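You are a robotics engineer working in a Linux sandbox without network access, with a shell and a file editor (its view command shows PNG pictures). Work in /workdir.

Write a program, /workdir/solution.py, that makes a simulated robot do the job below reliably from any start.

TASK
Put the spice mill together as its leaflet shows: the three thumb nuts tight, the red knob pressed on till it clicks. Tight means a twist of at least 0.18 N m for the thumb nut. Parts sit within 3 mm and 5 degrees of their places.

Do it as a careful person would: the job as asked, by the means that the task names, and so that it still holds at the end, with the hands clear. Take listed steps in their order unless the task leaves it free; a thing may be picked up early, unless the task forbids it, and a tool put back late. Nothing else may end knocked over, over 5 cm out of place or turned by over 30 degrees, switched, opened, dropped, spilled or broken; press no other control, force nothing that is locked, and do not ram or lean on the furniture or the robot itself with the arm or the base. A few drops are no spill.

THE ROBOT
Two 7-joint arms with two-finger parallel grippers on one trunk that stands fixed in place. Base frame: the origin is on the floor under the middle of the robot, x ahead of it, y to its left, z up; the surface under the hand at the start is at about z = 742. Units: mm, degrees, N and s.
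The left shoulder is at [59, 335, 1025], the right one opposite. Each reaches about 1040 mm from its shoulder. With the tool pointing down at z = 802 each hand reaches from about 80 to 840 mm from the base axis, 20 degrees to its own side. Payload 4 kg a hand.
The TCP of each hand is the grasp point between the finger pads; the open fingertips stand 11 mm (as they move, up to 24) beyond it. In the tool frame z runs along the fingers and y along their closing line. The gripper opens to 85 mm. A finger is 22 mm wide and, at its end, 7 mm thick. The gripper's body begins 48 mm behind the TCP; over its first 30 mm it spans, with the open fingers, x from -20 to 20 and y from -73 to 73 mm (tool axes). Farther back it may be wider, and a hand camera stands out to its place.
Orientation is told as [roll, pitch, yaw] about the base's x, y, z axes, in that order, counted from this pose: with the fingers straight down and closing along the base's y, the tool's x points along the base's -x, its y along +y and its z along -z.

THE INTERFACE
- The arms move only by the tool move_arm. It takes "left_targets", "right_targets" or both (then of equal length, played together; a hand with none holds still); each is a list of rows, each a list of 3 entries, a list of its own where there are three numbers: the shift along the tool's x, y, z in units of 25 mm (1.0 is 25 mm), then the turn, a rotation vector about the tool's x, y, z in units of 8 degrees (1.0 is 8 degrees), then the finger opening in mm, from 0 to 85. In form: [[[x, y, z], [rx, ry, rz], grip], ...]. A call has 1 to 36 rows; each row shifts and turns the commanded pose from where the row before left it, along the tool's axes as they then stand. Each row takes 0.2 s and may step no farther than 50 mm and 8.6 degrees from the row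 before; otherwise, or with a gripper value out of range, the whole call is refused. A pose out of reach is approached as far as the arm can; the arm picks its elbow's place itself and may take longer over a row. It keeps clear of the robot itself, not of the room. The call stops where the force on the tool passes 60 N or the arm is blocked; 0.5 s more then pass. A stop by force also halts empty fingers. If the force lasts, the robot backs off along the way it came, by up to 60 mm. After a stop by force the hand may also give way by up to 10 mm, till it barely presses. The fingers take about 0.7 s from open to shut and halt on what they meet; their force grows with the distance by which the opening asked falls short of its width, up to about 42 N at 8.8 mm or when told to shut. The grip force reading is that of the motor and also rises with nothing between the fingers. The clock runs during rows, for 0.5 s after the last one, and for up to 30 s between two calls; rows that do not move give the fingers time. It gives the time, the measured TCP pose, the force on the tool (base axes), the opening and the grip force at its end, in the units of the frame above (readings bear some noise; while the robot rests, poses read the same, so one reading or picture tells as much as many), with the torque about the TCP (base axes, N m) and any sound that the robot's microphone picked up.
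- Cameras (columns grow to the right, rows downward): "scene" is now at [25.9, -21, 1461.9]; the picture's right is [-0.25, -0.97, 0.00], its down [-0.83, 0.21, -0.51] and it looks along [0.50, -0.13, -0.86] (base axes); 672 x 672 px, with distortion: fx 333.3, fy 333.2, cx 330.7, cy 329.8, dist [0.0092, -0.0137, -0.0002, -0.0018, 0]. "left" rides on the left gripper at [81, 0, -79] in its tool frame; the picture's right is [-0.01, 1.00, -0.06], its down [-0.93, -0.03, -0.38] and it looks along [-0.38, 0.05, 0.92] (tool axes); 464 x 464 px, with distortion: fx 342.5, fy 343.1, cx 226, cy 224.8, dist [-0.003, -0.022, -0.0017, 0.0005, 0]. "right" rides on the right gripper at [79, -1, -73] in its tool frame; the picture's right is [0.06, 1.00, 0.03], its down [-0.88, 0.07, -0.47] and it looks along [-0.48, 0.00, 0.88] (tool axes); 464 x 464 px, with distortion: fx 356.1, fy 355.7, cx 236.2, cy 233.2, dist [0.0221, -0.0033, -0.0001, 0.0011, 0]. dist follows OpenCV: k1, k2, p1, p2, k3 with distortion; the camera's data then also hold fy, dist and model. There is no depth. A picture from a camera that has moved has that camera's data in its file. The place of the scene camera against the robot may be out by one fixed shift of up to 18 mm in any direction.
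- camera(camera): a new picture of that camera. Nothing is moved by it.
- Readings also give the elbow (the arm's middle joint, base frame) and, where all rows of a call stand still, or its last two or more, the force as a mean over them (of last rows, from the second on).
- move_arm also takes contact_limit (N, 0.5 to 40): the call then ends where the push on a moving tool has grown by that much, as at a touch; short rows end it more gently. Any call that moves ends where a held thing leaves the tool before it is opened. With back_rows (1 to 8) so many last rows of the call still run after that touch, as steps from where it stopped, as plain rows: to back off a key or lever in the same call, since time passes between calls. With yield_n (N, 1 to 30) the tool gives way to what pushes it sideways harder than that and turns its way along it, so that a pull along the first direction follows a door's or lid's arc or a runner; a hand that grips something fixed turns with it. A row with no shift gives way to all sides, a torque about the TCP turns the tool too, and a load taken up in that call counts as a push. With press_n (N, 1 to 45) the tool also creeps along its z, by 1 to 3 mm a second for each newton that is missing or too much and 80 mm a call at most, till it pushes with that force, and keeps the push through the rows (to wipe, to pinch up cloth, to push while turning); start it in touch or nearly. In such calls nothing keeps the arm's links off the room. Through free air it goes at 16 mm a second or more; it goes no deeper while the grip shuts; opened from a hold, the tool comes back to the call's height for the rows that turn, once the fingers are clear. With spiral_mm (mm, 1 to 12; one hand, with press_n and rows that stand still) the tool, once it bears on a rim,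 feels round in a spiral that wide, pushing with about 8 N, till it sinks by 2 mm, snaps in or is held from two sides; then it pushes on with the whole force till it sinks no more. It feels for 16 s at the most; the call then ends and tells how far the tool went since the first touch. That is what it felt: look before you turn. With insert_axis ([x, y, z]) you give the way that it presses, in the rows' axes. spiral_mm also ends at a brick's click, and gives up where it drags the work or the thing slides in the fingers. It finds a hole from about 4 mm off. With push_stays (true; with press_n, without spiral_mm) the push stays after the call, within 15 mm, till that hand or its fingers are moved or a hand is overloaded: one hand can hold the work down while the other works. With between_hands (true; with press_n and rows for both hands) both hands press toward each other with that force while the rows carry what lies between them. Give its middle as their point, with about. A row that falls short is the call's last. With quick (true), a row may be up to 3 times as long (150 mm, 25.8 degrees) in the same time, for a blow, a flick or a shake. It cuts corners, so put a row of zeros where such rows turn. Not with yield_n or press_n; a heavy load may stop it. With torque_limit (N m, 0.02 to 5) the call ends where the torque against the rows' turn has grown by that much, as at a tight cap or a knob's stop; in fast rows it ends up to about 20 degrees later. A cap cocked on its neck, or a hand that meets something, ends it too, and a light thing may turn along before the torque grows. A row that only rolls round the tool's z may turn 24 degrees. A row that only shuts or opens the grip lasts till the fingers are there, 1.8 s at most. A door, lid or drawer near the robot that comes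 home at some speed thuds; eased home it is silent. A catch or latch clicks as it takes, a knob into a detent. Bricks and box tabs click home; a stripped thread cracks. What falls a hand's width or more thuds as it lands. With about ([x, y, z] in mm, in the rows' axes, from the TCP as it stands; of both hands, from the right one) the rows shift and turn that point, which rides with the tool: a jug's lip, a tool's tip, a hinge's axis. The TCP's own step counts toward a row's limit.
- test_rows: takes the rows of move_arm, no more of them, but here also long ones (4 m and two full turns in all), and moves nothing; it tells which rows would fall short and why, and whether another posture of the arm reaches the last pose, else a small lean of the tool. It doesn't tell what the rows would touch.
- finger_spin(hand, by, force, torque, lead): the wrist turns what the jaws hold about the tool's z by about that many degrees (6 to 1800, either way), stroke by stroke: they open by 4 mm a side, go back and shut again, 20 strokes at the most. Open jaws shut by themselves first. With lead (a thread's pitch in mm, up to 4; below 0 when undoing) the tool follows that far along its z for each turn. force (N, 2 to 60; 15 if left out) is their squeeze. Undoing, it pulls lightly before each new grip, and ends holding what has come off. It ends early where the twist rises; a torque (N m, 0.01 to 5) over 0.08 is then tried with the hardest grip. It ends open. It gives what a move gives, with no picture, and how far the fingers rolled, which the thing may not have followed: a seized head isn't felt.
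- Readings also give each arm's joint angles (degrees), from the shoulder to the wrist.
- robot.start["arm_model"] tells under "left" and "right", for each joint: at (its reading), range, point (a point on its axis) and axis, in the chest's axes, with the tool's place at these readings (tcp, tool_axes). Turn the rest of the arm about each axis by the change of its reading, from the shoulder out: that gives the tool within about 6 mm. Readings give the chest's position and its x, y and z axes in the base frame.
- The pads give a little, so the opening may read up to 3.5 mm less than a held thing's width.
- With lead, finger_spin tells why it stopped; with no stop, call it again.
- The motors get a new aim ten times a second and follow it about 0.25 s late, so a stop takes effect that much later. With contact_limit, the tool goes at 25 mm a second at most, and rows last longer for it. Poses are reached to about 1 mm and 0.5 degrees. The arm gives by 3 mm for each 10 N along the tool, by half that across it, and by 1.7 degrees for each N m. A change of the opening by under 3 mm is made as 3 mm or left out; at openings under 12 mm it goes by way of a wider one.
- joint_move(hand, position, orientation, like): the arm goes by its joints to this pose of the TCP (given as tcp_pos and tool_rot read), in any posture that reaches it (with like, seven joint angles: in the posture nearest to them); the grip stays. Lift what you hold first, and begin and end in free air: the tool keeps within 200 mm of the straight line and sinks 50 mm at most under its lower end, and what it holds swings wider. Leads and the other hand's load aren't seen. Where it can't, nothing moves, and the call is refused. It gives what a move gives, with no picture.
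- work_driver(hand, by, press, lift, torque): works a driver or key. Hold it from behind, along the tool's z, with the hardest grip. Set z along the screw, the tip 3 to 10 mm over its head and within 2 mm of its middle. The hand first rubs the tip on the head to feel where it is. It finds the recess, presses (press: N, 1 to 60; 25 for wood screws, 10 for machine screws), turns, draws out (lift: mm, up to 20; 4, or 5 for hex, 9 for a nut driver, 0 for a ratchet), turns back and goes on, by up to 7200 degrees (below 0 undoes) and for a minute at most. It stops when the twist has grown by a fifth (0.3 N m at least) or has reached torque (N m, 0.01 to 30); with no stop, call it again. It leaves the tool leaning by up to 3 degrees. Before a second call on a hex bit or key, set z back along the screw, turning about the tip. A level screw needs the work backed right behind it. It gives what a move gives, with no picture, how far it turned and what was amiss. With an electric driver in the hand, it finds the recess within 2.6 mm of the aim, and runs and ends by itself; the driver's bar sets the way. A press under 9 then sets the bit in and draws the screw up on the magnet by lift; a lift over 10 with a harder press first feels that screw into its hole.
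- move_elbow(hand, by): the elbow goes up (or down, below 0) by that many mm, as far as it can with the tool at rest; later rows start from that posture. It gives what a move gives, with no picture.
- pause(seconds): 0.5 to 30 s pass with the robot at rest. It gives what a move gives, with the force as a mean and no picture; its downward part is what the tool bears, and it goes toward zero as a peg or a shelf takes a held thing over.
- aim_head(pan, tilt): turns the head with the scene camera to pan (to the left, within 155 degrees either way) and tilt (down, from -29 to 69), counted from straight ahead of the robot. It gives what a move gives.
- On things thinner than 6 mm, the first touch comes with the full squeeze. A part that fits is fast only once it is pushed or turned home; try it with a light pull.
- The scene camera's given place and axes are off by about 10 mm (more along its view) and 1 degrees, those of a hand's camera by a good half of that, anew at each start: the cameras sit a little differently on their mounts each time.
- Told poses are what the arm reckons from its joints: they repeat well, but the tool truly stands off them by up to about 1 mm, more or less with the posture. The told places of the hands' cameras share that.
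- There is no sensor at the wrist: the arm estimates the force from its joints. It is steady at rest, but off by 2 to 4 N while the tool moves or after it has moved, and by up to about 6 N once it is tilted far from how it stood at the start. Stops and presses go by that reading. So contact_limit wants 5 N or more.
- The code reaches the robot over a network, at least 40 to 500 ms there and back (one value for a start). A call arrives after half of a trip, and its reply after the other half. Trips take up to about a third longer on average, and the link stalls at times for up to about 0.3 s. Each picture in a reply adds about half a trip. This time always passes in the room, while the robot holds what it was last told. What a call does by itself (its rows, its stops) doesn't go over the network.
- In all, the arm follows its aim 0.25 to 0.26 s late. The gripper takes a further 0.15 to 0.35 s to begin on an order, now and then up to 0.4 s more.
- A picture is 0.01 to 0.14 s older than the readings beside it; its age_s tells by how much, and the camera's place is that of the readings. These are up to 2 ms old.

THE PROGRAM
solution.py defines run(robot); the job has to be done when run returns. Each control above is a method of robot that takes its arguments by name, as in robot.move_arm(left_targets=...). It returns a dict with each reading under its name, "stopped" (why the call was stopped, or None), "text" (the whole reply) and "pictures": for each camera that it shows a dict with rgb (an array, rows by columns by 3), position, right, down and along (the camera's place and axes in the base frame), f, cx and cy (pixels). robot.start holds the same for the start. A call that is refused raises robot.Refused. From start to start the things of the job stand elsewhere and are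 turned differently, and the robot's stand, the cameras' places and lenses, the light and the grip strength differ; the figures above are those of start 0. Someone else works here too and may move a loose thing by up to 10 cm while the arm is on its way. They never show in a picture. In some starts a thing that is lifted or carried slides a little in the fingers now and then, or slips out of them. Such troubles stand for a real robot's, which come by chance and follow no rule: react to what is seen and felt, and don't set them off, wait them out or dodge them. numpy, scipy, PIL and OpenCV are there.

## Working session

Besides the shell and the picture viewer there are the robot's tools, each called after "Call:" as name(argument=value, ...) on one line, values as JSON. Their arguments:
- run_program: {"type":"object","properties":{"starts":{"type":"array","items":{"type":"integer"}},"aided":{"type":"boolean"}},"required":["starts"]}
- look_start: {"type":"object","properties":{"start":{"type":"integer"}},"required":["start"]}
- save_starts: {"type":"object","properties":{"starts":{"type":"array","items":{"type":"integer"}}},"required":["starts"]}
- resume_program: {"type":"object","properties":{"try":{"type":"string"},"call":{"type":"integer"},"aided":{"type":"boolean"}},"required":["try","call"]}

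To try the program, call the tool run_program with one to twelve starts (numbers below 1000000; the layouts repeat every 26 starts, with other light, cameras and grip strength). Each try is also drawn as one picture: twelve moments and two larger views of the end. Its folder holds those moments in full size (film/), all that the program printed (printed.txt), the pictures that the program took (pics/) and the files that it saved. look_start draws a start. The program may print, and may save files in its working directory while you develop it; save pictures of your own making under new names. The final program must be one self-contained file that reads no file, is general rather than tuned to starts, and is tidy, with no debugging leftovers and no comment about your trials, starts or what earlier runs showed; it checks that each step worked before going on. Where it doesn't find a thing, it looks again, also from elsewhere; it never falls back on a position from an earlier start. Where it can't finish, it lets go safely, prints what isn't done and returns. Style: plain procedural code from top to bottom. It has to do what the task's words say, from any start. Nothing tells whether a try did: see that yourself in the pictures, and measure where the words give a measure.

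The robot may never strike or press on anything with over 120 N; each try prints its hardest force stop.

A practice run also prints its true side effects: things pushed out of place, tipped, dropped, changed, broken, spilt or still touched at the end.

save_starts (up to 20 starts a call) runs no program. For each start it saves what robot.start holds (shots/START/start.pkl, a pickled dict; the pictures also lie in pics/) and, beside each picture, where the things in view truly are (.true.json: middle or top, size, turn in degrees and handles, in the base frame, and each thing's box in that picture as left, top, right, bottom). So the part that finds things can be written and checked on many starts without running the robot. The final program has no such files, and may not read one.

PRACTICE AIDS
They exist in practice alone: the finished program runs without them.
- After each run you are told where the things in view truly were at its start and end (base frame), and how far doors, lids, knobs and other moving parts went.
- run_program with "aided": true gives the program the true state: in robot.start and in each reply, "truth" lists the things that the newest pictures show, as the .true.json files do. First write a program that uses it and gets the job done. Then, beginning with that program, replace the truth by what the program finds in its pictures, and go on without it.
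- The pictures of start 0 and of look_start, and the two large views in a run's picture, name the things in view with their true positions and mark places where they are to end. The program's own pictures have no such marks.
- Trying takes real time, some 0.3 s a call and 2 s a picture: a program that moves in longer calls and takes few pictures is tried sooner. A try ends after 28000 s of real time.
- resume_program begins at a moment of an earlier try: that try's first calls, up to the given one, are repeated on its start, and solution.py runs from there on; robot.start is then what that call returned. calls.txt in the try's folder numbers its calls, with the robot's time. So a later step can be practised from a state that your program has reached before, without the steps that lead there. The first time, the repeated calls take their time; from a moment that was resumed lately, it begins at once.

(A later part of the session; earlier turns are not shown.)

View /workdir/tmp/m.png

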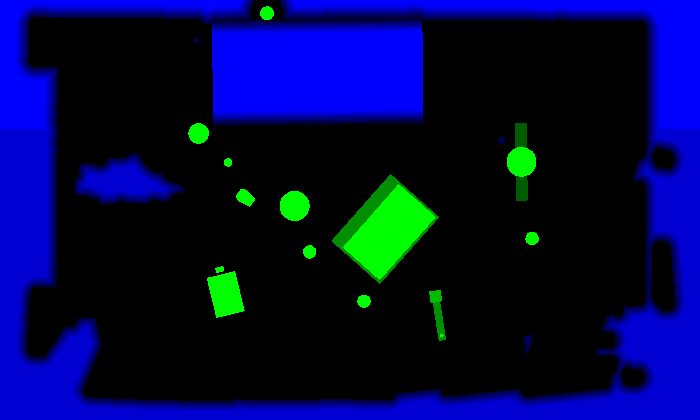

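```bash
cd /workdir; grep -n -A34 "PRINT Setback: the right hand" runs/040_start48/log.txt | grep -v "move_elbow\|joint_move\|checkpoint" | cut -c1-200 | sed 's/\[[^]]*\] \[[^]]*\] true/true/' | head -40; grep -h " inspect nut [0-9.]* [0-9]" runs/0[234]*/log.txt | cut -c1-100
```

```text
208: 364  886 PRINT Setback: the right hand did not get where it should: stopped in row 6 (right hand): the held thing left the tool; the commanded pose is now the measured one
209- 372  901 finds [(0.55, [510.0, -101.0, 740.0], 180), (0.54, [510.0, -101.0, 740.0], 180), (0.53, [510.0, -101.0, 740.0], 0), (0.53, [510.0, -101.0, 740.0], 0), (0.39, [671.0, -154.0, 747.0], 0), 
213- 383  928   fit 123 inspect nut 0.52 true [-1.1 -0.3  0.1] tilt 180
214- 383  928   fit 124 inspect nut 0.52 true [-1.1 -0.4  0. ] tilt 180
215- 383  928   fit 125 inspect nut 0.52 true [-1.1 -0.6  0.7] tilt 180
216- 383  928   fit 126 inspect nut 0.52 true [-1.1 -0.6  0.7] tilt 180
217- 383  928   fit 127 fit_leaning nut 0.55 true [-1.2 -0.5  2.3] tilt 180
218- 383  928   fit 128 fit_leaning nut 0.55 true [-1.2 -0.5  2.3] tilt 180
219- 383  928   fit 129 fit_leaning nut 0.55 true [-1.2 -0.6  2.3] tilt 180
220- 383  928 inspect nut 0.52 0.0 true [-1.1 -0.6  0.7] tilt 180
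221- 385  935   fit 130 look_at nut 0.71 true [-0.8  0.6  0.5] tilt 0
222- 385  935   fit 131 look_at nut 0.71 true [-0.8  0.5  0.4] tilt 0
223- 388  941   fit 132 look_at nut 0.69 true [-0.8  0.2  0.4] tilt 0
224- 388  941   fit 133 look_at nut 0.72 true [-0.8  0.4  0.5] tilt 0
225- 396  952   fit 134 measure_hold nut 0.66 true [-0.9  1.5  0.4] tilt 0
226- 396  952   fit 135 measure_hold nut 0.67 true [-0.8  1.2  0. ] tilt 0
227- 396  952    hold nut 0.0 0.66 0.67 [0.33 0.58 0.41] 0.38
228- 398  958   fit 136 measure_hold nut 0.64 true [-0.8  0.6  0.1] tilt 0
229- 398  958   fit 137 measure_hold nut 0.67 true [-0.6  0.2 -0.6] tilt 0
230- 398  958    hold nut 0.66 0.64 0.67 [-0.12  0.43  0.71] 0.56
231- 401  962   fit 138 measure_hold nut 0.67 true [-1.1  0.9  0.9] tilt 0
232- 401  962   fit 139 measure_hold nut 0.68 true [-1.   0.6  0.4] tilt 0
233- 401  962    hold nut 0.64 0.67 0.68 [-0.11  0.32  0.52] 0.41
234- 401  962   fit 140 measure body 0.58 true [-1.6  0.4  1. ] tilt 0
235- 401  962   fit 141 measure body 0.46 true [-1.4 -0.3  1.3] tilt 0
236- 401  962   fit 142 measure body 0.59 true [-1.6  0.3  0.9] tilt 0
237- 403  964    > move_arm {'contact_limit': 6} stopped in row 11 (right hand): touch [-1.3, -1.0, 0.7]
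238- 404  968    > move_arm {'contact_limit': 6} stopped in row 6 (right hand): touch [-1.0, -0.9, 0.6]
239- 404  970    left 5.39
240- 409  976   fit 143 gap_of nut 0.60 true [-0.3  1.3  1.7] tilt 0
241- 409  976    gap nut [-0.81 -0.45  3.91] 0.6
242- 411  979   fit 144 measure body 0.59 true [-2.   0.6  0.9] tilt 0
 383  816 inspect nut 0.72 0.0 true [ 1.  -0.3  0.4] tilt 0
 276  552 inspect nut 0.67 0.0 true [-0.4  0.9  0.9] tilt 0
 461  989 inspect nut 0.62 0.0 true [-0.2  1.  -0.4] tilt 0
 491 1044 inspect nut 0.74 0.0 true [-0.2  0.7 -0.4] tilt 0
 365  822 inspect nut 0.51 0.0 true [-1.  -2.  -0.6] tilt 0
 227  417 inspect nut 0.66 0.0 true [ 0.6 -0.1  0.2] tilt 0
 301  632 inspect nut 0.62 180.0 
 337  704 inspect nut 0.59 180.0 
 460 1120 inspect nut 0.48 90.0 
 491 1186 inspect nut 0.48 90.0 
 530 1275 inspect nut 0.55 88.13 
 726 1890 inspect nut 0.51 90.0 true [-0.1 -0.3 -0.4] tilt 90
 483 1306 inspect nut 0.7 0.0 true [-0.2  0.1 -0.8] tilt 0
 501 1292 inspect nut 0.7 0.0 true [ 0.1 -0.2 -0.9] tilt 0
 113  229 inspect nut 0.36 90.0 true [ 1.4 -0.1  0.7] tilt 90
 420  954 inspect nut 0.56 0.0 true [ 1.3 -0.4  0.1] tilt 0
 539 1342 inspect nut 0.68 0.0 true [0.2 0.3 0.2] tilt 0
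 568 1398 inspect nut 0.69 0.0 true [ 0.1 -0.6  0.4] tilt 0
 684 1603 inspect nut 0.73 0.0 true [1.  0.1 0.7] tilt 0
  99  239 inspect nut 0.64 0.0 true [-0.3 -0.7 -0.3] tilt 0
 263  590 inspect nut 0.69 0.0 true [-0.8  0.1 -0.2] tilt 0
 335  737 inspect nut 0.49 90.0 true [-1.  -0.4 -0. ] tilt 90
 383  928 inspect nut 0.52 0.0 true [-1.1 -0.6  0.7] tilt 180
 531 1202 inspect nut 0.66 0.0 true [ 0.3  0.1 -0.4] tilt 0
 564 1269 inspect nut 0.67 0.0 true [ 0.4 -0.2 -0.4] tilt 0
```

```bash
cd /workdir && ls && ls src tmp | head -120 && wc -l src/*.py
```

```text
__pycache__
pics
runs
shots
solution.py
src
start0
tmp
src:
a_head.py
b_shapes.py
c_motion.py
d_vision.py
e_search.py
f_calibrate.py
g_room.py
h_handling.py
i_steps.py
j_run.py

tmp:
a.png
base.py
calls.py
chk.py
collect.py
crops.py
dev_head.py
e1.py
e2.py
e3.py
e4.py
e5.py
e6.py
e7.py
ed.py
exp1.py
exp2.py
exp3.py
exp4.py
exp5.py
exp6.py
f1.txt
f2.txt
fake.py
final.sh
final_031.py
final_035.py
fit_body.png
fit_cone.png
fit_cover.png
fit_crank.png
fit_drawer.png
fit_hopper.png
fit_knob.png
fit_nut.png
fit_ring.png
fit_sleeve.png
fk
full.py
handgrid.py
held.py
last.sh
layouts.pkl
leaf.py
lib.py
lint.py
m.png
m1.png
m2.png
measure.py
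mem.txt
mk.sh
mont.py
o.png
o0.txt
o1.txt
o2.txt
showpk.py
spins.py
src_026
src_029
src_031
src_035
src_040
state_1.pkl
state_10.pkl
state_11.pkl
state_12.pkl
state_2.pkl
state_26.pkl
state_29.pkl
state_4.pkl
state_5.pkl
state_6.pkl
state_7.pkl
state_8.pkl
state_9.pkl
t1.py
t10.py
t11.py
t12.py
t13.py
t14.py
t15.py
t2.py
t3.py
t4.py
t5.py
t6.py
t7.py
t8.py
t9.py
u1.py
u2.py
u3.py
u4.py
u5.py
u6.py
v1.py
v2.py
v3.py
v4.py
v5.py
v6.py
v7.py
v8.py
vis0.py
   99 src/a_head.py
  150 src/b_shapes.py
  137 src/c_motion.py
  173 src/d_vision.py
  208 src/e_search.py
   45 src/f_calibrate.py
  296 src/g_room.py
  332 src/h_handling.py
  406 src/i_steps.py
   74 src/j_run.py
 1920 total
```

```bash
cd /workdir && cat src/a_head.py src/b_shapes.py src/c_motion.py
```

```text
"""Assemble the spice mill in the leaflet's order.

Things are found by fitting edge models of them to the hand cameras' pictures. Lengths are in mm,
angles in degrees, and a pose is a 4 x 4 matrix in the base frame.
"""
import functools
import itertools
from types import SimpleNamespace

import cv2
import numpy as np
from scipy.fft import fft2, ifft2
from scipy.spatial.transform import Rotation

HANDS = ('left', 'right')
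SIDE = {'left': 1, 'right': -1}
UP = np.array([0.0, 0.0, 1.0])

now = SimpleNamespace()


class GiveUp(Exception):
    """The job cannot be carried on."""


class Setback(Exception):
    """A step went wrong and may be tried again."""


# ---------------------------------------------------------------- poses

def wrap(angle):
    return (angle + 180.0) % 360.0 - 180.0


def norm(v):
    return np.linalg.norm(v, axis=-1)


def unit(v):
    return v / (norm(v)[..., None] + 1e-9)


def bearing(v):
    return np.degrees(np.arctan2(v[1], v[0]))


def angle_between(a, b):
    return float(np.degrees(np.arccos(np.clip(unit(a) @ unit(b), -1, 1))))


def turn(vector):
    return Rotation.from_rotvec(np.radians(vector)).as_matrix()


def turn_vector(R):
    return np.degrees(Rotation.from_matrix(R).as_rotvec())


def pose(p=(0, 0, 0), R=np.eye(3)):
    T = np.eye(4)
    T[:3, :3], T[:3, 3] = R, p
    return T


def inverse(T):
    return pose(-T[:3, 3] @ T[:3, :3], T[:3, :3].T)


def apply(T, points):
    return np.asarray(points, float) @ T[:3, :3].T + T[:3, 3]


def shifted(T, by):
    return pose(T[:3, 3] + by, T[:3, :3])


def turned_about(T, point, vector):
    R = turn(vector)
    return pose(point + R @ (T[:3, 3] - point), R @ T[:3, :3])


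def between(A, B, share):
    swing = turn_vector(B[:3, :3] @ A[:3, :3].T)
    return pose(A[:3, 3] + share * (B[:3, 3] - A[:3, 3]), turn(share * swing) @ A[:3, :3])


def apart(A, B):
    return norm(A[:3, 3] - B[:3, 3]), norm(turn_vector(A[:3, :3].T @ B[:3, :3]))


def hand_axes(heading, lean=0.0, roll=0.0):
    """Fingers down, the camera on the side `heading`; `lean` swings the fingers toward that side."""
    return Rotation.from_euler('xyz', [roll, lean, heading + 180], degrees=True).as_matrix() * [-1, 1, -1]


def swing_onto(a, b):
    """The shortest turn that takes direction a to direction b."""
    return unit(np.cross(a, b)) * angle_between(a, b)


# ---------------------------------------------------------------- shapes
# A shape is a set of solids with points along their edges; a point is a row of place and direction.

def box(x0, x1, y0, y1, z0, z1):
    hull = np.array(list(itertools.product((x0, x1), (y0, y1), (z0, z1))), float)
    return SimpleNamespace(low=hull.min(0), high=hull.max(0), hull=hull, frame=np.eye(4), profile=None)


def lathed(profile, rims, bore=0.0, frame=np.eye(4)):
    """A round solid from (radius, height) pairs; `rims` lists those that are sharp edges."""
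    profile = np.array(profile, float)
    r = profile[:, 0].max()
    return SimpleNamespace(low=np.array([-r, -r, profile[0, 1]]), high=np.array([r, r, profile[-1, 1]]),
                           hull=np.vstack([circle(*ring, frame)[:, :3] for ring in profile]),
                           frame=frame, profile=profile, rims=rims, bore=bore)


def line(a, b, gap=2.0):
    a, b = np.array(a, float), np.array(b, float)
    count = int(np.clip(norm(b - a) / gap, 2, 24))
    return np.hstack([np.linspace(a, b, count + 2)[1:-1], np.tile(unit(b - a), (count, 1))])


def circle(r, z, frame=np.eye(4)):
    t = np.linspace(0, 2 * np.pi, int(np.clip(np.pi * r, 16, 60)), endpoint=False)
    points = apply(frame, np.c_[r * np.cos(t), r * np.sin(t), z + 0 * t])
    return np.hstack([points, np.c_[-np.sin(t), np.cos(t), 0 * t] @ frame[:3, :3].T])


def rectangle(x0, x1, y0, y1, z):
    corners = [(x0, y0, z), (x1, y0, z), (x1, y1, z), (x0, y1, z)]
    return np.vstack([line(corners[i - 1], corners[i]) for i in range(4)])


def shape(solids, marks=()):
    edges, flanks, bends = list(marks), [], []
    for s in solids:
        if s.profile is None:
            (x0, y0, z0), (x1, y1, z1) = s.low, s.high
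            edges += [rectangle(x0, x1, y0, y1, z) for z in (z0, z1)]
            edges += [line((x, y, z0), (x, y, z1)) for x in (x0, x1) for y in (y0, y1)]
            continue
        edges += [circle(*s.profile[i], s.frame) for i in s.rims]
        edges += [circle(s.bore, z, s.frame) for z in (s.low[2], s.high[2]) if s.bore]
        for a, b in zip(s.profile, s.profile[1:]):
            flanks += [[*apply(s.frame, (0, 0, z)), *s.frame[:3, 2], r, dr / dz]
                       for r, z, _, dr, dz, _ in line([*a, 0], [*b, 0]) if dz > 0.3]
        for i in set(range(1, len(s.profile) - 1)) - set(s.rims):
            ring, axis = circle(*s.profile[i], s.frame), s.frame[:3, 2]
            faces = [dz * np.cross(ring[:, 3:], axis) - dr * axis for dr, dz in np.diff(s.profile[i - 1:i + 2], axis=0)]
            bends += list(np.hstack([ring, *faces]))
    hull = np.vstack([s.hull for s in solids])
    middle = (hull.min(0) + hull.max(0)) / 2
    return SimpleNamespace(solids=solids, hull=hull, middle=middle, radius=norm(hull - middle).max(),
                           edges=np.vstack(edges), flanks=np.reshape(flanks, (-1, 8)),
                           bends=np.reshape(bends, (-1, 12)))


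def drawing(edges):
    """A shape that is nothing but edges."""
    return SimpleNamespace(solids=[], edges=np.vstack(edges), flanks=np.zeros((0, 8)), bends=np.zeros((0, 12)))


def peg(x, r, z0, z1):
    return lathed([(r, z0), (r, z1)], [1], frame=pose((x, 0, 0)))


# The mill at its usual size. The body's origin is under the spindle and its drawer opens toward -y.
LEDGE, DECK, SPINDLE_TOP, STUD_X, STUD_TOP, PIN_X, PIN_TOP = 7.3, 61.1, 153.5, 67.0, 78.5, 80.3, 21.5
DRAWER_PULL = lathed([(7.7, 7), (7.7, 15.6)], [0, 1], frame=pose((0, -40.7, 17.5), turn((90, 0, 0))))
SHAPES = {
    'body': shape([box(-90, 90, -75, 55, 0, LEDGE), box(-82.6, -30.6, -47.5, 47.5, LEDGE, 44),
                   box(30.6, 82.6, -47.5, 47.5, LEDGE, 44), box(-30.6, 30.6, 36, 47.5, LEDGE, 44),
                   box(-84.7, 84.7, -49.7, 49.7, 44, DECK), lathed([(24.9, DECK), (24.9, 67.1)], [0, 1], 21.2),
                   peg(0, 5, DECK, 131.3), box(-3.3, 3.3, -3.3, 3.3, 131.3, 140.7), peg(0, 2.9, 140.7, SPINDLE_TOP),
                   peg(STUD_X, 2.9, DECK, STUD_TOP), peg(-STUD_X, 2.9, DECK, STUD_TOP)]),
    'drawer': shape([box(-28.6, 28.6, -40.7, 40.7, 0, 33.4)] + [DRAWER_PULL] * 4,  # only its pull tells its front
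                    [rectangle(-25.6, 25.6, -37.7, 37.7, 33.4)]),
    'ring': shape([lathed([(19.9, 0), (19.9, 17.8)], [0, 1], 15.9)]),
    'cone': shape([lathed([(13.3, 0), (13.3, 5), (9.8, 18.6), (9.8, 29.8)], [0, 3], 5.4)]),
    'sleeve': shape([lathed([(7.9, 0), (7.9, 39.4)], [0, 1], 5.65)]),
    'hopper': shape([lathed([(29.3, 0), (29.3, 54.8)], [0, 1], 26.2),
                     box(28, 77.7, -10.8, 10.8, 0, 4.7), box(-77.7, -28, -10.8, 10.8, 0, 4.7)],
                    [circle(3.7, 4.7, pose((x, 0, 0))) for x in (-STUD_X, STUD_X)]),
    'cover': shape([lathed([(25, 0), (25, 5), (29.5, 5), (29.5, 8), (14, 9), (14, 18.4)], [2, 3, 4, 5], 8.4)]),
    'crank': shape([box(-10.8, 10.8, -10.8, 10.8, 0, 9.4), box(10.8, 89.5, -6.6, 6.6, 0, 7.3),
                    peg(PIN_X, 2.8, 7.3, PIN_TOP)], [rectangle(-4.07, 4.07, -4.07, 4.07, 9.4)]),
    'nut': shape([lathed([(8, 0), (8, 4.5), (12.6, 4.5), (12.6, 12.9), (12, 13.7)], [2, 4], 3.15)]),
    'knob': shape([lathed([(9.4, 0), (8.6, 9.1), (12, 17.4), (12.9, 25.3), (10.4, 29.6), (8.8, 32.5)], [0, 5])],
                  [circle(3.6, 0)]),
}
# The leaflet stands like a tent. This is its front, with the dark picture of the mill from above.
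LEAFLET = drawing([rectangle(-210, 210, 0, 305, 0), rectangle(71.8, 166.3, 9.2, 73.4, 0)[::3]])


def fingertip(opening):
    """How far the fingertips stand beyond the TCP."""
    return np.sqrt(56.8 ** 2 - (opening / 2 - 5.4) ** 2) - 32.04


def finger_solids(opening):
    y, z = opening / 2, fingertip(opening)
    return [solid for s in (1, -1) for solid in (
        box(-11, 11, s * y, s * (y + 7.5), z - 38, z),
        box(-8, 8, s * y, s * (y + 15), z - 45, z - 6),
        box(-19.5, 19.5, s * (y + 0.5), s * (y + 14), z - 62, z - 38),
        box(-14, 14, s * (y + 0.5), s * (y + 32), z - 62, z - 43))]


def finger_shape(opening):
    """The edges of the pads that a hand camera sees against the table."""
    y, z = opening / 2, fingertip(opening)
    return drawing([edge for s in (1, -1) for edge in (
        line((-11, s * y, z - 36), (-11, s * y, z - 6), 3), line((-6, s * y, z), (6, s * y, z)),
        line((9.3, s * y, z - 1.2), (9.3, s * (y + 7), z - 1.2), 1))])


def outline(form, eye):
    """The edge points of a shape together with those where its round flanks turn away from the eye."""
    centre, axis, r, slope = np.split(form.flanks, [3, 6, 7], axis=1)
    height = ((eye - centre) * axis).sum(1, keepdims=True)
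    toward = eye - centre - height * axis
    cos = (r + slope * height) / (norm(toward)[:, None] + 1e-9)
    facing = ((eye - form.bends[:, None, :3]) * form.bends[:, 6:].reshape(-1, 2, 3)).sum(2)
    points = [form.edges, form.bends[facing.prod(1) < 0, :6]]
    for side in (1, -1):
        out = cos * unit(toward) + side * np.sqrt(np.maximum(0, 1 - cos ** 2)) * np.cross(axis, unit(toward))
        points.append(np.hstack([centre + r * out, axis + slope * out])[abs(cos[:, 0]) < 0.9])
    return np.vstack(points)


def hidden(points, eye, solids, skin):
    """Which points lie behind the solids, these being taken as thinner by `skin`."""
    behind = np.zeros(len(points), bool)
    for s in solids:
        start, ray = (points - s.frame[:3, 3]) @ s.frame[:3, :3], (eye - points) @ s.frame[:3, :3] + 1e-9
        a, b = (s.low + skin - start) / ray, (s.high - skin - start) / ray
        enter, leave = np.maximum(np.minimum(a, b).max(1), 0), np.minimum(np.maximum(a, b).min(1), 1)
        hit = enter < leave
        if s.profile is not None and hit.any():
            start, ray, enter, leave = start[hit], ray[hit], enter[hit], leave[hit]
            shares = np.r_[0.01, 0.03, np.linspace(0.07, 0.99, 14)]
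            inside = start[:, None] + ray[:, None] * (enter[:, None] + np.outer(leave - enter, shares))[..., None]
            r = np.hypot(inside[..., 0], inside[..., 1])
            wall = np.interp(inside[..., 2], s.profile[:, 1], s.profile[:, 0])
            hit[hit] = ((r < wall - skin) & (r >= (s.bore and s.bore + skin))).any(1)
        behind |= hit
    return behind


# ---------------------------------------------------------------- the arms

UPPER_ARM, FOREARM, WRIST_TO_TCP = 420.7, 314.4, 309.5
FULL_STRETCH = 718.0


def shoulder(hand):
    return np.array([59.0, 335.0 * SIDE[hand], 1025.0])


def stretch(hand, T):
    """From the shoulder to the wrist."""
    return T[:3, 3] - WRIST_TO_TCP * T[:3, 2] - shoulder(hand)


def posture(hand, T):
    """The joint angles at which the arm takes this pose with its elbow up."""
    span = stretch(hand, T)
    length, way = norm(span), unit(span)
    along = min((UPPER_ARM ** 2 - FOREARM ** 2 + length ** 2) / (2 * length), UPPER_ARM)
    upper_arm = along * way + np.sqrt(UPPER_ARM ** 2 - along ** 2) * unit(UP - way[2] * way)
    forearm, ahead = unit(span - upper_arm), unit(span * [1, 1, 0])
    across, fingers = np.array([-ahead[1], ahead[0], 0]), T[:3, 2]
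    under = forearm[2] * ahead - (forearm @ ahead) * UP
    return np.array([-SIDE[hand] * bearing(span), bearing((upper_arm[2], upper_arm @ ahead)), 0,
                     angle_between(upper_arm, forearm), SIDE[hand] * bearing((fingers @ under, fingers @ across)),
                     angle_between(forearm, fingers), -SIDE[hand] * bearing(forearm @ T[:3, :3])])


def strain(hand, T):
    """Zero for an easy pose, more toward the joints' limits, infinite beyond them."""
    length, (_, upper_arm, _, _, _, bend, twist) = norm(stretch(hand, T)), posture(hand, T)
    if not (280 < length < FULL_STRETCH and 16 < bend < 110 and abs(twist) < 163):
        return np.inf
    return (max(0, length - 640) / 60 + max(0, 340 - length) / 60 + max(0, 12 - upper_arm) / 6
            + max(0, 35 - bend) / 15 + max(0, bend - 95) / 15 + max(0, abs(twist) - 110) / 50)


def within_reach(hand, T):
    """The pose, leant about its TCP if the arm is too short for it."""
    for _ in range(50):
        if norm(stretch(hand, T)) < FULL_STRETCH - 2:
            break
        T = turned_about(T, T[:3, 3], unit(np.cross(T[:3, 2], T[:3, 3] - shoulder(hand))))
    return T


def reading(hand, name):
    return np.array(now.reply[f'{hand}_{name}'], float)


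def tool(hand):
    roll, pitch, yaw = reading(hand, 'tool_rot')
    return pose(reading(hand, 'tcp_pos'), hand_axes(yaw - 180, pitch, roll))


def play(hand, path, rest=0, **options):
    """Send the tool through the poses of `path`; a number in it is a new opening. Returns why it was stopped."""
    path = [*path, *[None] * rest]
    for first in range(0, len(path), 36):
        rows, aim = [], now.aim[hand]
        for entry in path[first:first + 36]:
            step = np.eye(4)
            if np.ndim(entry):
                step, aim = inverse(aim) @ entry, entry
            elif entry is not None:
                now.grip[hand] = float(np.clip(entry, 0, 85))
            rows.append([(step[:3, 3] / 25).tolist(), (turn_vector(step[:3, :3]) / 8).tolist(), now.grip[hand]])
        now.reply = now.robot.move_arm(**{hand + '_targets': rows}, **options)
        gap, twist = apart(aim, tool(hand))
        followed = gap < 6 and twist < 2.5 and not now.reply['stopped'] and 'press_n' not in options
        now.aim[hand] = between(aim, tool(hand), 0.5 if followed else 1.0)
        if now.reply['stopped'] or ((gap > 15 or twist > 6) and 'press_n' not in options):
            return now.reply['stopped'] or 'out of reach'
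    return None


def elbow_drift(hand):
    """The elbow drifts aside as the hand moves, which would in time run a joint into its stop."""
    return abs(reading(hand, 'joint angles')[2])


def raise_elbow(hand):
    highest = shoulder(hand)[2] + UPPER_ARM * np.cos(np.radians(posture(hand, tool(hand))[1]))
    sag = highest - reading(hand, 'elbow')[2]
    if 25 < elbow_drift(hand) < 90 and sag > 8:
        now.reply = now.robot.move_elbow(hand=hand, by=float(min(sag + 10, 200)))


def unwind(hand, T):
    """Go to this pose by the joints, ending with the elbow up."""
    angles = Rotation.from_matrix(T[:3, :3] * [-1, 1, -1]).as_euler('xyz', degrees=True)
    now.reply = now.robot.joint_move(hand=hand, position=T[:3, 3].tolist(), orientation=angles.tolist(),
                                     like=posture(hand, T).tolist())
    now.aim[hand] = tool(hand)


def line_path(A, B, step):
    gap, twist = apart(A, B)
    count = int(max(1, np.ceil(gap / step), np.ceil(twist / 8)))
    return [between(A, B, (i + 1) / count) for i in range(count)]


def straight(hand, T, step=20.0, **options):
    return play(hand, line_path(now.aim[hand], T, step), **options)


def set_grip(hand, opening):
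    play(hand, [opening])


def settle(hand, T, point=(0, 0, 0), tolerance=0.35):
    """Correct the pose till `point` (tool frame) lies sideways within the tolerance of where T puts it."""
    for attempt in range(8):
        miss = apply(T, point) - apply(tool(hand), point)
        if norm(miss[:2]) < tolerance * (1 + attempt / 8) and abs(miss[2]) < 0.9 and apart(T, tool(hand))[1] < 0.6:
            return
        straight(hand, T, 5)


def swing_path(hand, A, B, step):
    """From A to B, twisting the wrist the way round that stays inside its range."""
    tilts = [swing_onto(-UP, T[:3, 2]) for T in (A, B)]
    start, end = [bearing(turn(-tilt) @ T[:3, 0]) for tilt, T in zip(tilts, (A, B))]

    def at(share, spin):
        R = turn(tilts[0] + share * (tilts[1] - tilts[0])) @ hand_axes(start + share * spin)
        return within_reach(hand, pose(A[:3, 3] + share * (B[:3, 3] - A[:3, 3]), R))

    spin = wrap(end - start)
    twists = [reading(hand, 'joint angles')[6]] + [posture(hand, at(share, spin))[6] for share in np.linspace(0, 1, 12)]
    spin += SIDE[hand] * 360 * np.round(np.unwrap(twists, period=360)[-1] / 360)
    count = int(max(1, np.ceil(apart(A, B)[0] / step), np.ceil(np.hypot(spin, norm(tilts[1] - tilts[0])) / 7.5)))
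    marks = [A] + [at((i + 1) / count, spin) for i in range(count)]
    return [T for a, b in zip(marks, marks[1:]) for T in line_path(a, b, 45)]
```

```bash
cd /workdir && cat src/d_vision.py src/e_search.py src/f_calibrate.py
```

```text
# ---------------------------------------------------------------- pictures

COLOUR_MIX = np.array([[1 / 3, 1 / 3, 1 / 3], [0.9, -0.9, 0], [0.45, 0.45, -0.9]], np.float32)


def sized(T, scale=None):
    """The pose with this mill's size folded in, to be applied to a shape."""
    return T @ np.diag([scale or now.scale] * 3 + [1.0])


def moved_by(T, change):
    return T @ pose(change[:3], turn(change[3:]))


def camera_pose(picture):
    axes = Rotation.from_matrix(np.c_[picture['right'], picture['down'], picture['along']]).as_matrix()
    return pose(picture['position'], axes)


def make_view(hand, picture, opening):
    """A picture prepared for matching; `field` holds each pixel's edge direction as a doubled angle."""
    rgb = cv2.GaussianBlur(picture['rgb'].astype(np.float32), (0, 0), 0.8)
    mixed = rgb @ COLOUR_MIX.T
    gx, gy = (cv2.Sobel(mixed, cv2.CV_32F, *order, scale=1 / 8) for order in ((1, 0), (0, 1)))
    power = (gx ** 2 + gy ** 2).sum(2)
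    grain = float(np.sqrt(np.median(power))) + 0.3
    field = np.dstack([(gx ** 2 - gy ** 2).sum(2), 2 * (gx * gy).sum(2)]) / (power + (2 * grain) ** 2)[..., None]
    return SimpleNamespace(hand=hand, tool=camera_pose(picture) @ inverse(now.told_mount[hand]), opening=opening,
                           rgb=np.uint8(rgb + 0.5), mixed=mixed, field=field, grain=grain,
                           fingers=finger_solids(opening), distortion=np.float32(picture.get('dist', [0] * 5)),
                           focal=np.float32([picture['f'], picture.get('fy', picture['f'])]),
                           centre=np.float32([picture['cx'], picture['cy']]))


def snap(hand):
    picture = now.robot.camera(camera=hand)['pictures'][hand]
    return make_view(hand, picture, float(reading(hand, 'opening')))


def eye_pose(view):
    return view.tool @ now.mount[view.hand]


def project(view, points):
    """Pixels of points given in the camera's frame."""
    depth = np.maximum(points[..., 2], 1)
    x, y = np.clip(points[..., 0] / depth, -1.2, 1.2), np.clip(points[..., 1] / depth, -1.2, 1.2)
    k1, k2, p1, p2, k3 = view.distortion
    r2 = x * x + y * y
    gain = 1 + r2 * (k1 + r2 * (k2 + r2 * k3)) + 2 * (p1 * y + p2 * x)
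    return np.stack([x * gain + p2 * r2, y * gain + p1 * r2], -1) * view.focal + view.centre


def sample(image, pixels, method=cv2.INTER_LINEAR):
    return cv2.remap(image, pixels.astype(np.float32), None, method, borderMode=cv2.BORDER_REPLICATE)


def in_frame(view, pixels):
    return ((pixels > 4) & (pixels < np.array(view.rgb.shape[1::-1]) - 5)).all(-1)


def in_sight(view, points, others):
    """Which points (base frame) are hidden neither by the fingers nor by the other things."""
    eye = eye_pose(view)[:3, 3]
    clear = ~hidden(apply(inverse(view.tool), points), now.mount[view.hand][:3, 3], view.fingers, -0.6)
    for other in others:
        form, back = SHAPES[other.kind], np.linalg.inv(sized(other.pose))
        start, end = apply(back, points), apply(back, eye)
        if (norm(np.cross(unit(start - end), form.middle - end)) < form.radius).any():
            clear &= ~hidden(start, end, form.solids, 0.0)
    return clear


def sighting(view, form, placing, others=None):
    """The edge points that show when `placing` puts the shape into the camera's frame, with pixels and normals."""
    eye = np.linalg.inv(placing)[:3, 3]
    edges = outline(form, eye)
    edges = edges[~hidden(edges[:, :3], eye, form.solids, 0.25)]
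    whole = len(edges)
    edges = edges[in_frame(view, project(view, apply(placing, edges[:, :3])))]
    if others is not None:
        edges = edges[in_sight(view, apply(eye_pose(view) @ placing, edges[:, :3]), others)]
    pixels = project(view, apply(placing, edges[:, :3]))
    along = unit(project(view, apply(placing, edges[:, :3] + 0.3 * edges[:, 3:])) - pixels)
    return SimpleNamespace(view=view, placing=placing, points=edges[:, :3], pixels=pixels, along=along,
                           normals=along[:, ::-1] * [-1, 1], whole=whole)


def sight(view, kind, T, others):
    return sighting(view, SHAPES[kind], inverse(eye_pose(view)) @ sized(T), others)


def thinned(seen, step):
    seen.points, seen.normals = seen.points[::step], seen.normals[::step]
    return seen


def best_first(scored):
    return sorted(scored, key=lambda entry: -entry[0])


def find_edges(seen, reach):
    """For each point, how far along its normal the picture's edge lies, and how clear it is (0 to 1)."""
    steps = np.arange(-reach - 1, reach + 1.01, 0.5)
    across = seen.pixels[:, None] + steps[:, None] * seen.normals[:, None]
    profile = sum(sample(seen.view.mixed, across + side * seen.along[:, None], cv2.INTER_CUBIC) / 3
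                  for side in (-1.5, 0, 1.5))
    slope, steps = norm(profile[:, 2:] - profile[:, :-2]), steps[2:-2]
    peaks = (slope[:, 1:-1] >= slope[:, :-2]) & (slope[:, 1:-1] > slope[:, 2:])
    rows, best = np.arange(len(slope)), (peaks * np.sqrt(slope[:, 1:-1]) * np.exp(-(steps / reach) ** 2)).argmax(1)
    before, top, after = (slope[rows, best + i] for i in range(3))
    fine = np.clip(0.25 * (before - after) / np.minimum(before - 2 * top + after, -1e-6), -0.5, 0.5)
    return steps[best] + fine, peaks[rows, best] * top ** 2 / (top ** 2 + (2 * seen.view.grain) ** 2)


def agreement(seen, pixels):
    """How well the picture's edges at these pixels run the way the shape's edges do (-1 to 1)."""
    nx, ny = seen.normals.T
    field = sample(seen.view.field, pixels)
    return field[..., 0] * (nx * nx - ny * ny) + field[..., 1] * (2 * nx * ny)


def slide(sightings, shifts):
    """The best of the shifts (base frame) for what is sighted, and its score."""
    scores, count = np.zeros(len(shifts)), 20
    for seen in sightings:
        if len(seen.points):
            points = apply(seen.placing, seen.points) + (shifts @ eye_pose(seen.view)[:3, :3])[:, None]
            scores += agreement(seen, project(seen.view, points.astype(np.float32))).sum(1)
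            count += len(seen.points)
    return scores.max() / count, shifts[scores.argmax()]


def grid(reach, step, height=0):
    flat, tall = (np.arange(-(r // step), r // step + 1) * step for r in (reach, height))
    return np.array(list(itertools.product(flat, flat, tall)), float)


def match(sightings):
    """The share of the sighted edge points that the pictures bear out."""
    total, count = 0.0, 10
    for seen in sightings:
        if len(seen.points):
            offsets, _ = find_edges(seen, 3)
            total += (agreement(seen, seen.pixels[None])[0] * np.exp(-(offsets / 1.5) ** 2)).sum()
            count += len(offsets)
    return total / count


def fit(subjects, placings, spread, reaches):
    """Least-squares fit of shapes to the pictures' edges, searching for these ever closer.

    Each subject is (view, shape, things that may hide it). `placings(x)` puts each into its camera's frame,
    and `spread` tells how far from zero each of the unknowns x is expected to be.
    """
    x, stiffness = np.zeros(len(spread)), 1 / np.square(spread)
    for reach in reaches:
        normal, pull = np.diag(stiffness), -stiffness * x
        nudged = np.array([placings(x + 0.01 * step) for step in np.eye(len(x))])
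        for i, ((view, form, others), placing) in enumerate(zip(subjects, placings(x))):
            seen = sighting(view, form, placing, others)
            if len(seen.points) < 6:
                continue
            offsets, clarity = find_edges(seen, reach)
            weights = clarity / (1 + (offsets / (0.35 * reach)) ** 2) ** 2
            points = seen.points @ nudged[:, i, :3, :3].transpose(0, 2, 1) + nudged[:, i, None, :3, 3]
            slopes = ((project(view, points) - seen.pixels) * seen.normals).sum(2) / 0.01
            normal += (slopes * weights) @ slopes.T
            pull += slopes @ (weights * offsets)
        x = x + np.linalg.solve(normal, pull)
    return x


# ---------------------------------------------------------------- the table from above

CELL, MAP_CORNER = 2.0, np.array([200.0, -700.0])
MAP = np.dstack(np.meshgrid(np.arange(420) * CELL, np.arange(700) * CELL)) + MAP_CORNER


def cells(points):
    return (np.asarray(points)[..., :2] - MAP_CORNER) / CELL


def disc(radius):
    size = 2 * int(round(radius / CELL)) + 1
    return cv2.getStructuringElement(cv2.MORPH_ELLIPSE, (size, size))


def fill_hull(image, pixels, value=1):
    cv2.fillConvexPoly(image, cv2.convexHull(np.round(pixels * 16).astype(np.int32)), value, shift=4)
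    return image


def footprint(kind, T, size=MAP.shape[:2]):
    image = np.zeros(size, np.uint8)
    for solid in SHAPES[kind].solids:
        fill_hull(image, cells(apply(sized(T), solid.hull)))
    return image


def silhouette(view, solids, T):
    image = np.zeros(view.rgb.shape[:2], np.uint8)
    for solid in solids:
        fill_hull(image, project(view, apply(inverse(eye_pose(view)) @ T, solid.hull)))
    return image


def map_points(height):
    return np.dstack([MAP, np.full(MAP.shape[:2], now.table + height)]).astype(np.float32)


def map_pixels(view, height, others):
    """Where the view shows each cell of the map at this height over the table, and whether it does."""
    pixels = project(view, cv2.transform(map_points(height), inverse(eye_pose(view))[:3]))
    covered = silhouette(view, view.fingers, view.tool)
    for other in others:
        covered |= silhouette(view, SHAPES[other.kind].solids, sized(other.pose))
    covered[[0, -1]] = covered[:, [0, -1]] = 1
    return pixels, sample(cv2.dilate(covered, np.ones((9, 9))), pixels, cv2.INTER_NEAREST) == 0


def edge_map(views, height, others):
    """The edges at this height that the views agree on, as doubled angles."""
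    total, count = 0.0, 0.7
    for view in views:
        pixels, shown = map_pixels(view, height, others)
        field, right = sample(view.field, pixels), np.radians(bearing(eye_pose(view)[:3, 0]))
        total = total + shown * (field[..., 0] - 1j * field[..., 1]) * np.exp(2j * right)
        count = count + shown
    return (total / count).astype(np.complex64)


def bare_table(views):
    """The cells of the map where some view shows nothing but the table's own colour."""
    bare = np.zeros(MAP.shape[:2], bool)
    for view in views:
        pixels, shown = map_pixels(view, 0, [])
        colour = np.log(sample(view.rgb, pixels) + np.float32(8))
        usual = colour[shown & (abs(MAP[..., 0] - 600) < 250) & (abs(MAP[..., 1] + 50) < 500)]
        low, high = np.percentile(usual.sum(1), [45, 85])
        wood = np.median(usual[(usual.sum(1) >= low) & (usual.sum(1) <= high)], axis=0)
        now.wood[view.hand].append(wood)
        light = (colour - wood).mean(2, keepdims=True)
        bare |= shown & (np.hypot(norm(colour - wood - light) / 0.13, np.minimum(light[..., 0], 0) / 0.9) < 1)
    return bare


def hue(views, kind, T):
    """How much redder and how much yellower than the table a thing at this pose looks."""
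    colours = []
    for view in views:
        inside = silhouette(view, SHAPES[kind].solids, sized(T)) > silhouette(view, view.fingers, view.tool)
        if inside.sum() > 100:
            colours.append(np.log(view.rgb[inside] + 8.0) - np.median(now.wood[view.hand], axis=0))
    red, green, blue = np.vstack(colours or [np.zeros(3)]).T
    return np.median(red - green), np.median(green - blue)


# ---------------------------------------------------------------- finding things

ROUND = ('ring', 'cone', 'sleeve', 'cover', 'nut', 'knob')

# The ways each thing can lie, as turns from its upright pose; the likeliest comes first.
RESTS = {'body': [(0, 0, 0)],
         'drawer': [(0, 0, 0), (0, 90, 0), (0, -90, 0), (0, 180, 0), (-90, 0, 0)],
         'ring': [(0, 0, 0), (0, 90, 0)],
         'cone': [(0, 0, 0), (0, 100, 0), (0, 180, 0)],
         'sleeve': [(0, 0, 0), (0, 90, 0)],
         'hopper': [(0, 0, 0), (90, 0, 0), (180, 0, 0)],
         'cover': [(0, 0, 0), (0, 180, 0), (0, 146, 0)],
         'crank': [(0, 0, 0), (90, 0, 0), (-90, 0, 0), (179.6, 0, 11.9)],
         'nut': [(0, 0, 0), (0, 180, 0), (0, 90, 0)],
         'knob': [(0, 80.5, 0), (0, 0, 0), (0, 180, 0)]}

# The match at which a thing counts as found at first sight.
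FOUND = {'body': 0.3, 'drawer': 0.33, 'hopper': 0.38, 'crank': 0.38, 'cover': 0.4, 'ring': 0.4, 'knob': 0.46,
         'nut': 0.44, 'cone': 0.4, 'sleeve': 0.48}


def middle(kind, T):
    return apply(sized(T), SHAPES[kind].middle)


def underside(kind, T):
    return apply(sized(T), SHAPES[kind].hull)[:, 2].min()


def resting(kind, R, place, floor=0.0):
    """The pose of a thing with these axes and its middle over `place`, lying `floor` over the table."""
    T = pose(R=R)
    return shifted(T, np.r_[place[:2] - middle(kind, T)[:2], now.table + floor - underside(kind, T)])


def showing(views, kind, T):
    """The views that have the thing in their frame, the nearest first."""
    places = [(apply(inverse(eye_pose(view)), middle(kind, T)), view) for view in views]
    framed = [(-norm(place), view) for place, view in places if in_frame(view, project(view, place))]
    return [view for _, view in best_first(framed)]


def refine(kind, T, views, others, spread=(5, 5, 0.3, 0.01, 0.01, 5), reaches=(5, 3, 2, 2), axes=np.eye(3)):
    """The match and the pose that fits the views best. `spread` is for shifts along and turns about the axes."""
    centre, backs = middle(kind, T), [inverse(eye_pose(view)) for view in views]

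    def changed(x):
        return shifted(turned_about(T, centre, axes @ x[3:]), axes @ x[:3])

    def placings(x):
        return np.reshape(backs, (-1, 4, 4)) @ sized(changed(x))

    found = changed(fit([(view, SHAPES[kind], others) for view in views], placings, spread, reaches))
    return match([sight(view, kind, found, others) for view in views]), found


def proposals(kind, rest, views, others, count, floor=0.0, allowed=True):
    """Poses at which the thing's outline from above fits the map's edges best."""
    form, T = SHAPES[kind], sized(resting(kind, turn(rest), np.zeros(2), floor))
    eye = apply(np.linalg.inv(T), (0, 0, now.table + 350))
    edges = outline(form, eye)
    edges = edges[~hidden(edges[:, :3], eye, form.solids, 0.25)]
    points, along = apply(T, edges[:, :3]), unit(edges[:, 3:] @ T[:3, :3].T)
    levels = np.round((points[:, 2] - now.table) / 4) * 4
    spectra = {level: fft2(edge_map(views, level, others)) for level in set(levels) if np.mean(levels == level) > 0.08}
    step = 10 if form.radius < 45 else 4
    best, best_yaw = np.zeros((2, *MAP.shape[:2]))
    for yaw in [0] if kind in ROUND and rest[1] % 180 == 0 else range(0, 360, step):
        places = np.round(points @ turn(yaw * UP).T / CELL).astype(int)
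        directions = -((along @ turn(yaw * UP).T) @ [1, 1j, 0]) ** 2
        total = 0
        for level, spectrum in spectra.items():
            stamp, here = np.zeros_like(spectrum), levels == level
            np.add.at(stamp, (places[here, 1], places[here, 0]), directions[here])
            total = total + spectrum * fft2(stamp).conj()
        score = ifft2(total).real / len(points)
        best_yaw[score > best], best = yaw, np.maximum(best, score)
    peaks = np.argwhere((best == cv2.dilate(best, disc(10))) & (best > 0.05) & allowed)
    peaks = sorted(map(tuple, peaks), key=lambda cell: -best[cell])[:count]
    return [resting(kind, turn(best_yaw[cell] * UP) @ turn(rest), MAP[cell], floor) for cell in peaks]


def home_in(kind, guess, views, others, yaws=(0,), reach=4):
    """The match and the pose that fits best near the guess."""
    views, tried = showing(views, kind, guess)[:5], []
    for yaw in yaws:
        T = turned_about(guess, middle(kind, guess), yaw * UP)
        score, shift = slide([sight(view, kind, T, others) for view in views], grid(reach, 0.8))
        tried.append((score, shifted(T, shift)))
    return refine(kind, best_first(tried)[0][1], views, others)


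def fit_leaning(kind, guess, views, others):
    """The match and the pose of a part that may lie askew on something, near the guess."""
    guesses = [shifted(guess, 7 * UP)]
    for swings, shifts in ((grid(21, 7), grid(14, 2, 10)), (grid(4, 4, 8), grid(4.5, 1.5, 3))):
        tried = []
        for guess, swing in itertools.product(guesses, swings):
            T = turned_about(guess, middle(kind, guess), swing)
            score, shift = slide([thinned(sight(view, kind, T, others), 2) for view in views], shifts)
            tried.append((score, shifted(T, shift)))
        guesses = [T for _, T in best_first(tried)[:3]]
    return best_first([refine(kind, T, views, others, (3, 3, 3, 6, 6, 6)) for T in guesses])[0]


def looks_right(kind, T, views):
    redder, yellower = hue(views, kind, T)
    if kind in ('ring', 'cone', 'sleeve', 'crank'):
        return -0.4 < redder < 0.3 and yellower < 0.35
    return {'cover': redder < -0.2, 'knob': redder > 0.3, 'nut': -0.2 < redder < 0.42 and yellower > 0}.get(kind, True)


def search(kind, rests, views, floor=0.0):
    """The matches and poses, best first, at which the views show such a thing lying `floor` over the table."""
    others = besides()
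    heights = height_map(others, 0) - floor
    covering = besides(now.body) if floor else others
    found = [home_in(kind, guess, views, others, [yaw]) for rest in rests
             for guess in proposals(kind, rest, views, covering, 4, floor, abs(heights) < 6.5) for yaw in (0, 180)]
    return [(score, T) for score, T in best_first(found) if score > 0.18 and looks_right(kind, T, views)
            and np.mean(heights[footprint(kind, T) > 0] > 6.5) < 0.3 and leaflet_gaps(middle(kind, T)) > -10]


# ---------------------------------------------------------------- the cameras, the table's height and the mill's size

def fit_to_fingers(hand, views):
    """Correct the camera's place on the hand by where it sees the finger pads."""
    subjects = [(view, finger_shape(view.opening), None) for view in views]
    told = now.told_mount[hand]
    _, shift = slide([sighting(view, form, inverse(told)) for view, form, _ in subjects], grid(14, 1.4, 20))
    rough = shifted(told, -shift @ views[0].tool[:3, :3])
    change = fit(subjects, lambda x: [inverse(moved_by(rough, x))] * len(views), [5] * 3 + [0.1] * 3, (5, 4, 3, 2, 2))
    now.mount[hand] = moved_by(rough, change)
    return match([sighting(view, form, inverse(now.mount[hand])) for view, form, _ in subjects])


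def size_up_body(views):
    """Find the body while its size and the table's height are still unknown. Returns its pose and match."""
    tried = []
    for now.scale in np.arange(0.9, 1.11, 0.04):
        for guess in proposals('body', RESTS['body'][0], views, [], 2):
            near = showing(views, 'body', guess)[:5]
            for yaw in (-3, 0, 3, 177, 180, 183):
                T = turned_about(guess, middle('body', guess) / 2 + guess[:3, 3] / 2, yaw * UP)
                score, shift = slide([thinned(sight(view, 'body', T, []), 4) for view in near], grid(15, 2.5, 18))
                tried.append((score, shifted(T, shift), now.scale))
    fitted = [fit_body(T, scale, showing(views, 'body', T), []) for _, T, scale in best_first(tried)[:6]]
    return best_first(fitted)[0]


def fit_body(guess, scale, views, finger_views):
    """Fit the body's pose and size and the cameras' mounts all at once. Returns the match and these three."""
    def state(x):
        mounts = {hand: moved_by(np.eye(4), change) @ now.mount[hand] for hand, change in zip(HANDS, (x[:6], x[6:12]))}
        return moved_by(guess, [*x[12:15], 0, 0, x[15]]), scale + x[16] / 100, mounts

    def placings(x):
        body, size, mounts = state(x)
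        return ([inverse(shifted(view.tool, slack) @ mounts[view.hand]) @ sized(body, size)
                 for view, slack in zip(views, x[17:].reshape(-1, 3))]
                + [inverse(mounts[view.hand]) for view in finger_views])

    subjects = [(view, SHAPES['body'], []) for view in views]
    subjects += [(view, finger_shape(view.opening), None) for view in finger_views]
    x = fit(subjects, placings, [1] * 12 + [9] * 5 + [0.3] * 3 * len(views), (8, 6, 5, 4, 3, 2, 2))
    return match([sighting(view, SHAPES['body'], placing, []) for view, placing in zip(views, placings(x))]), *state(x)
```

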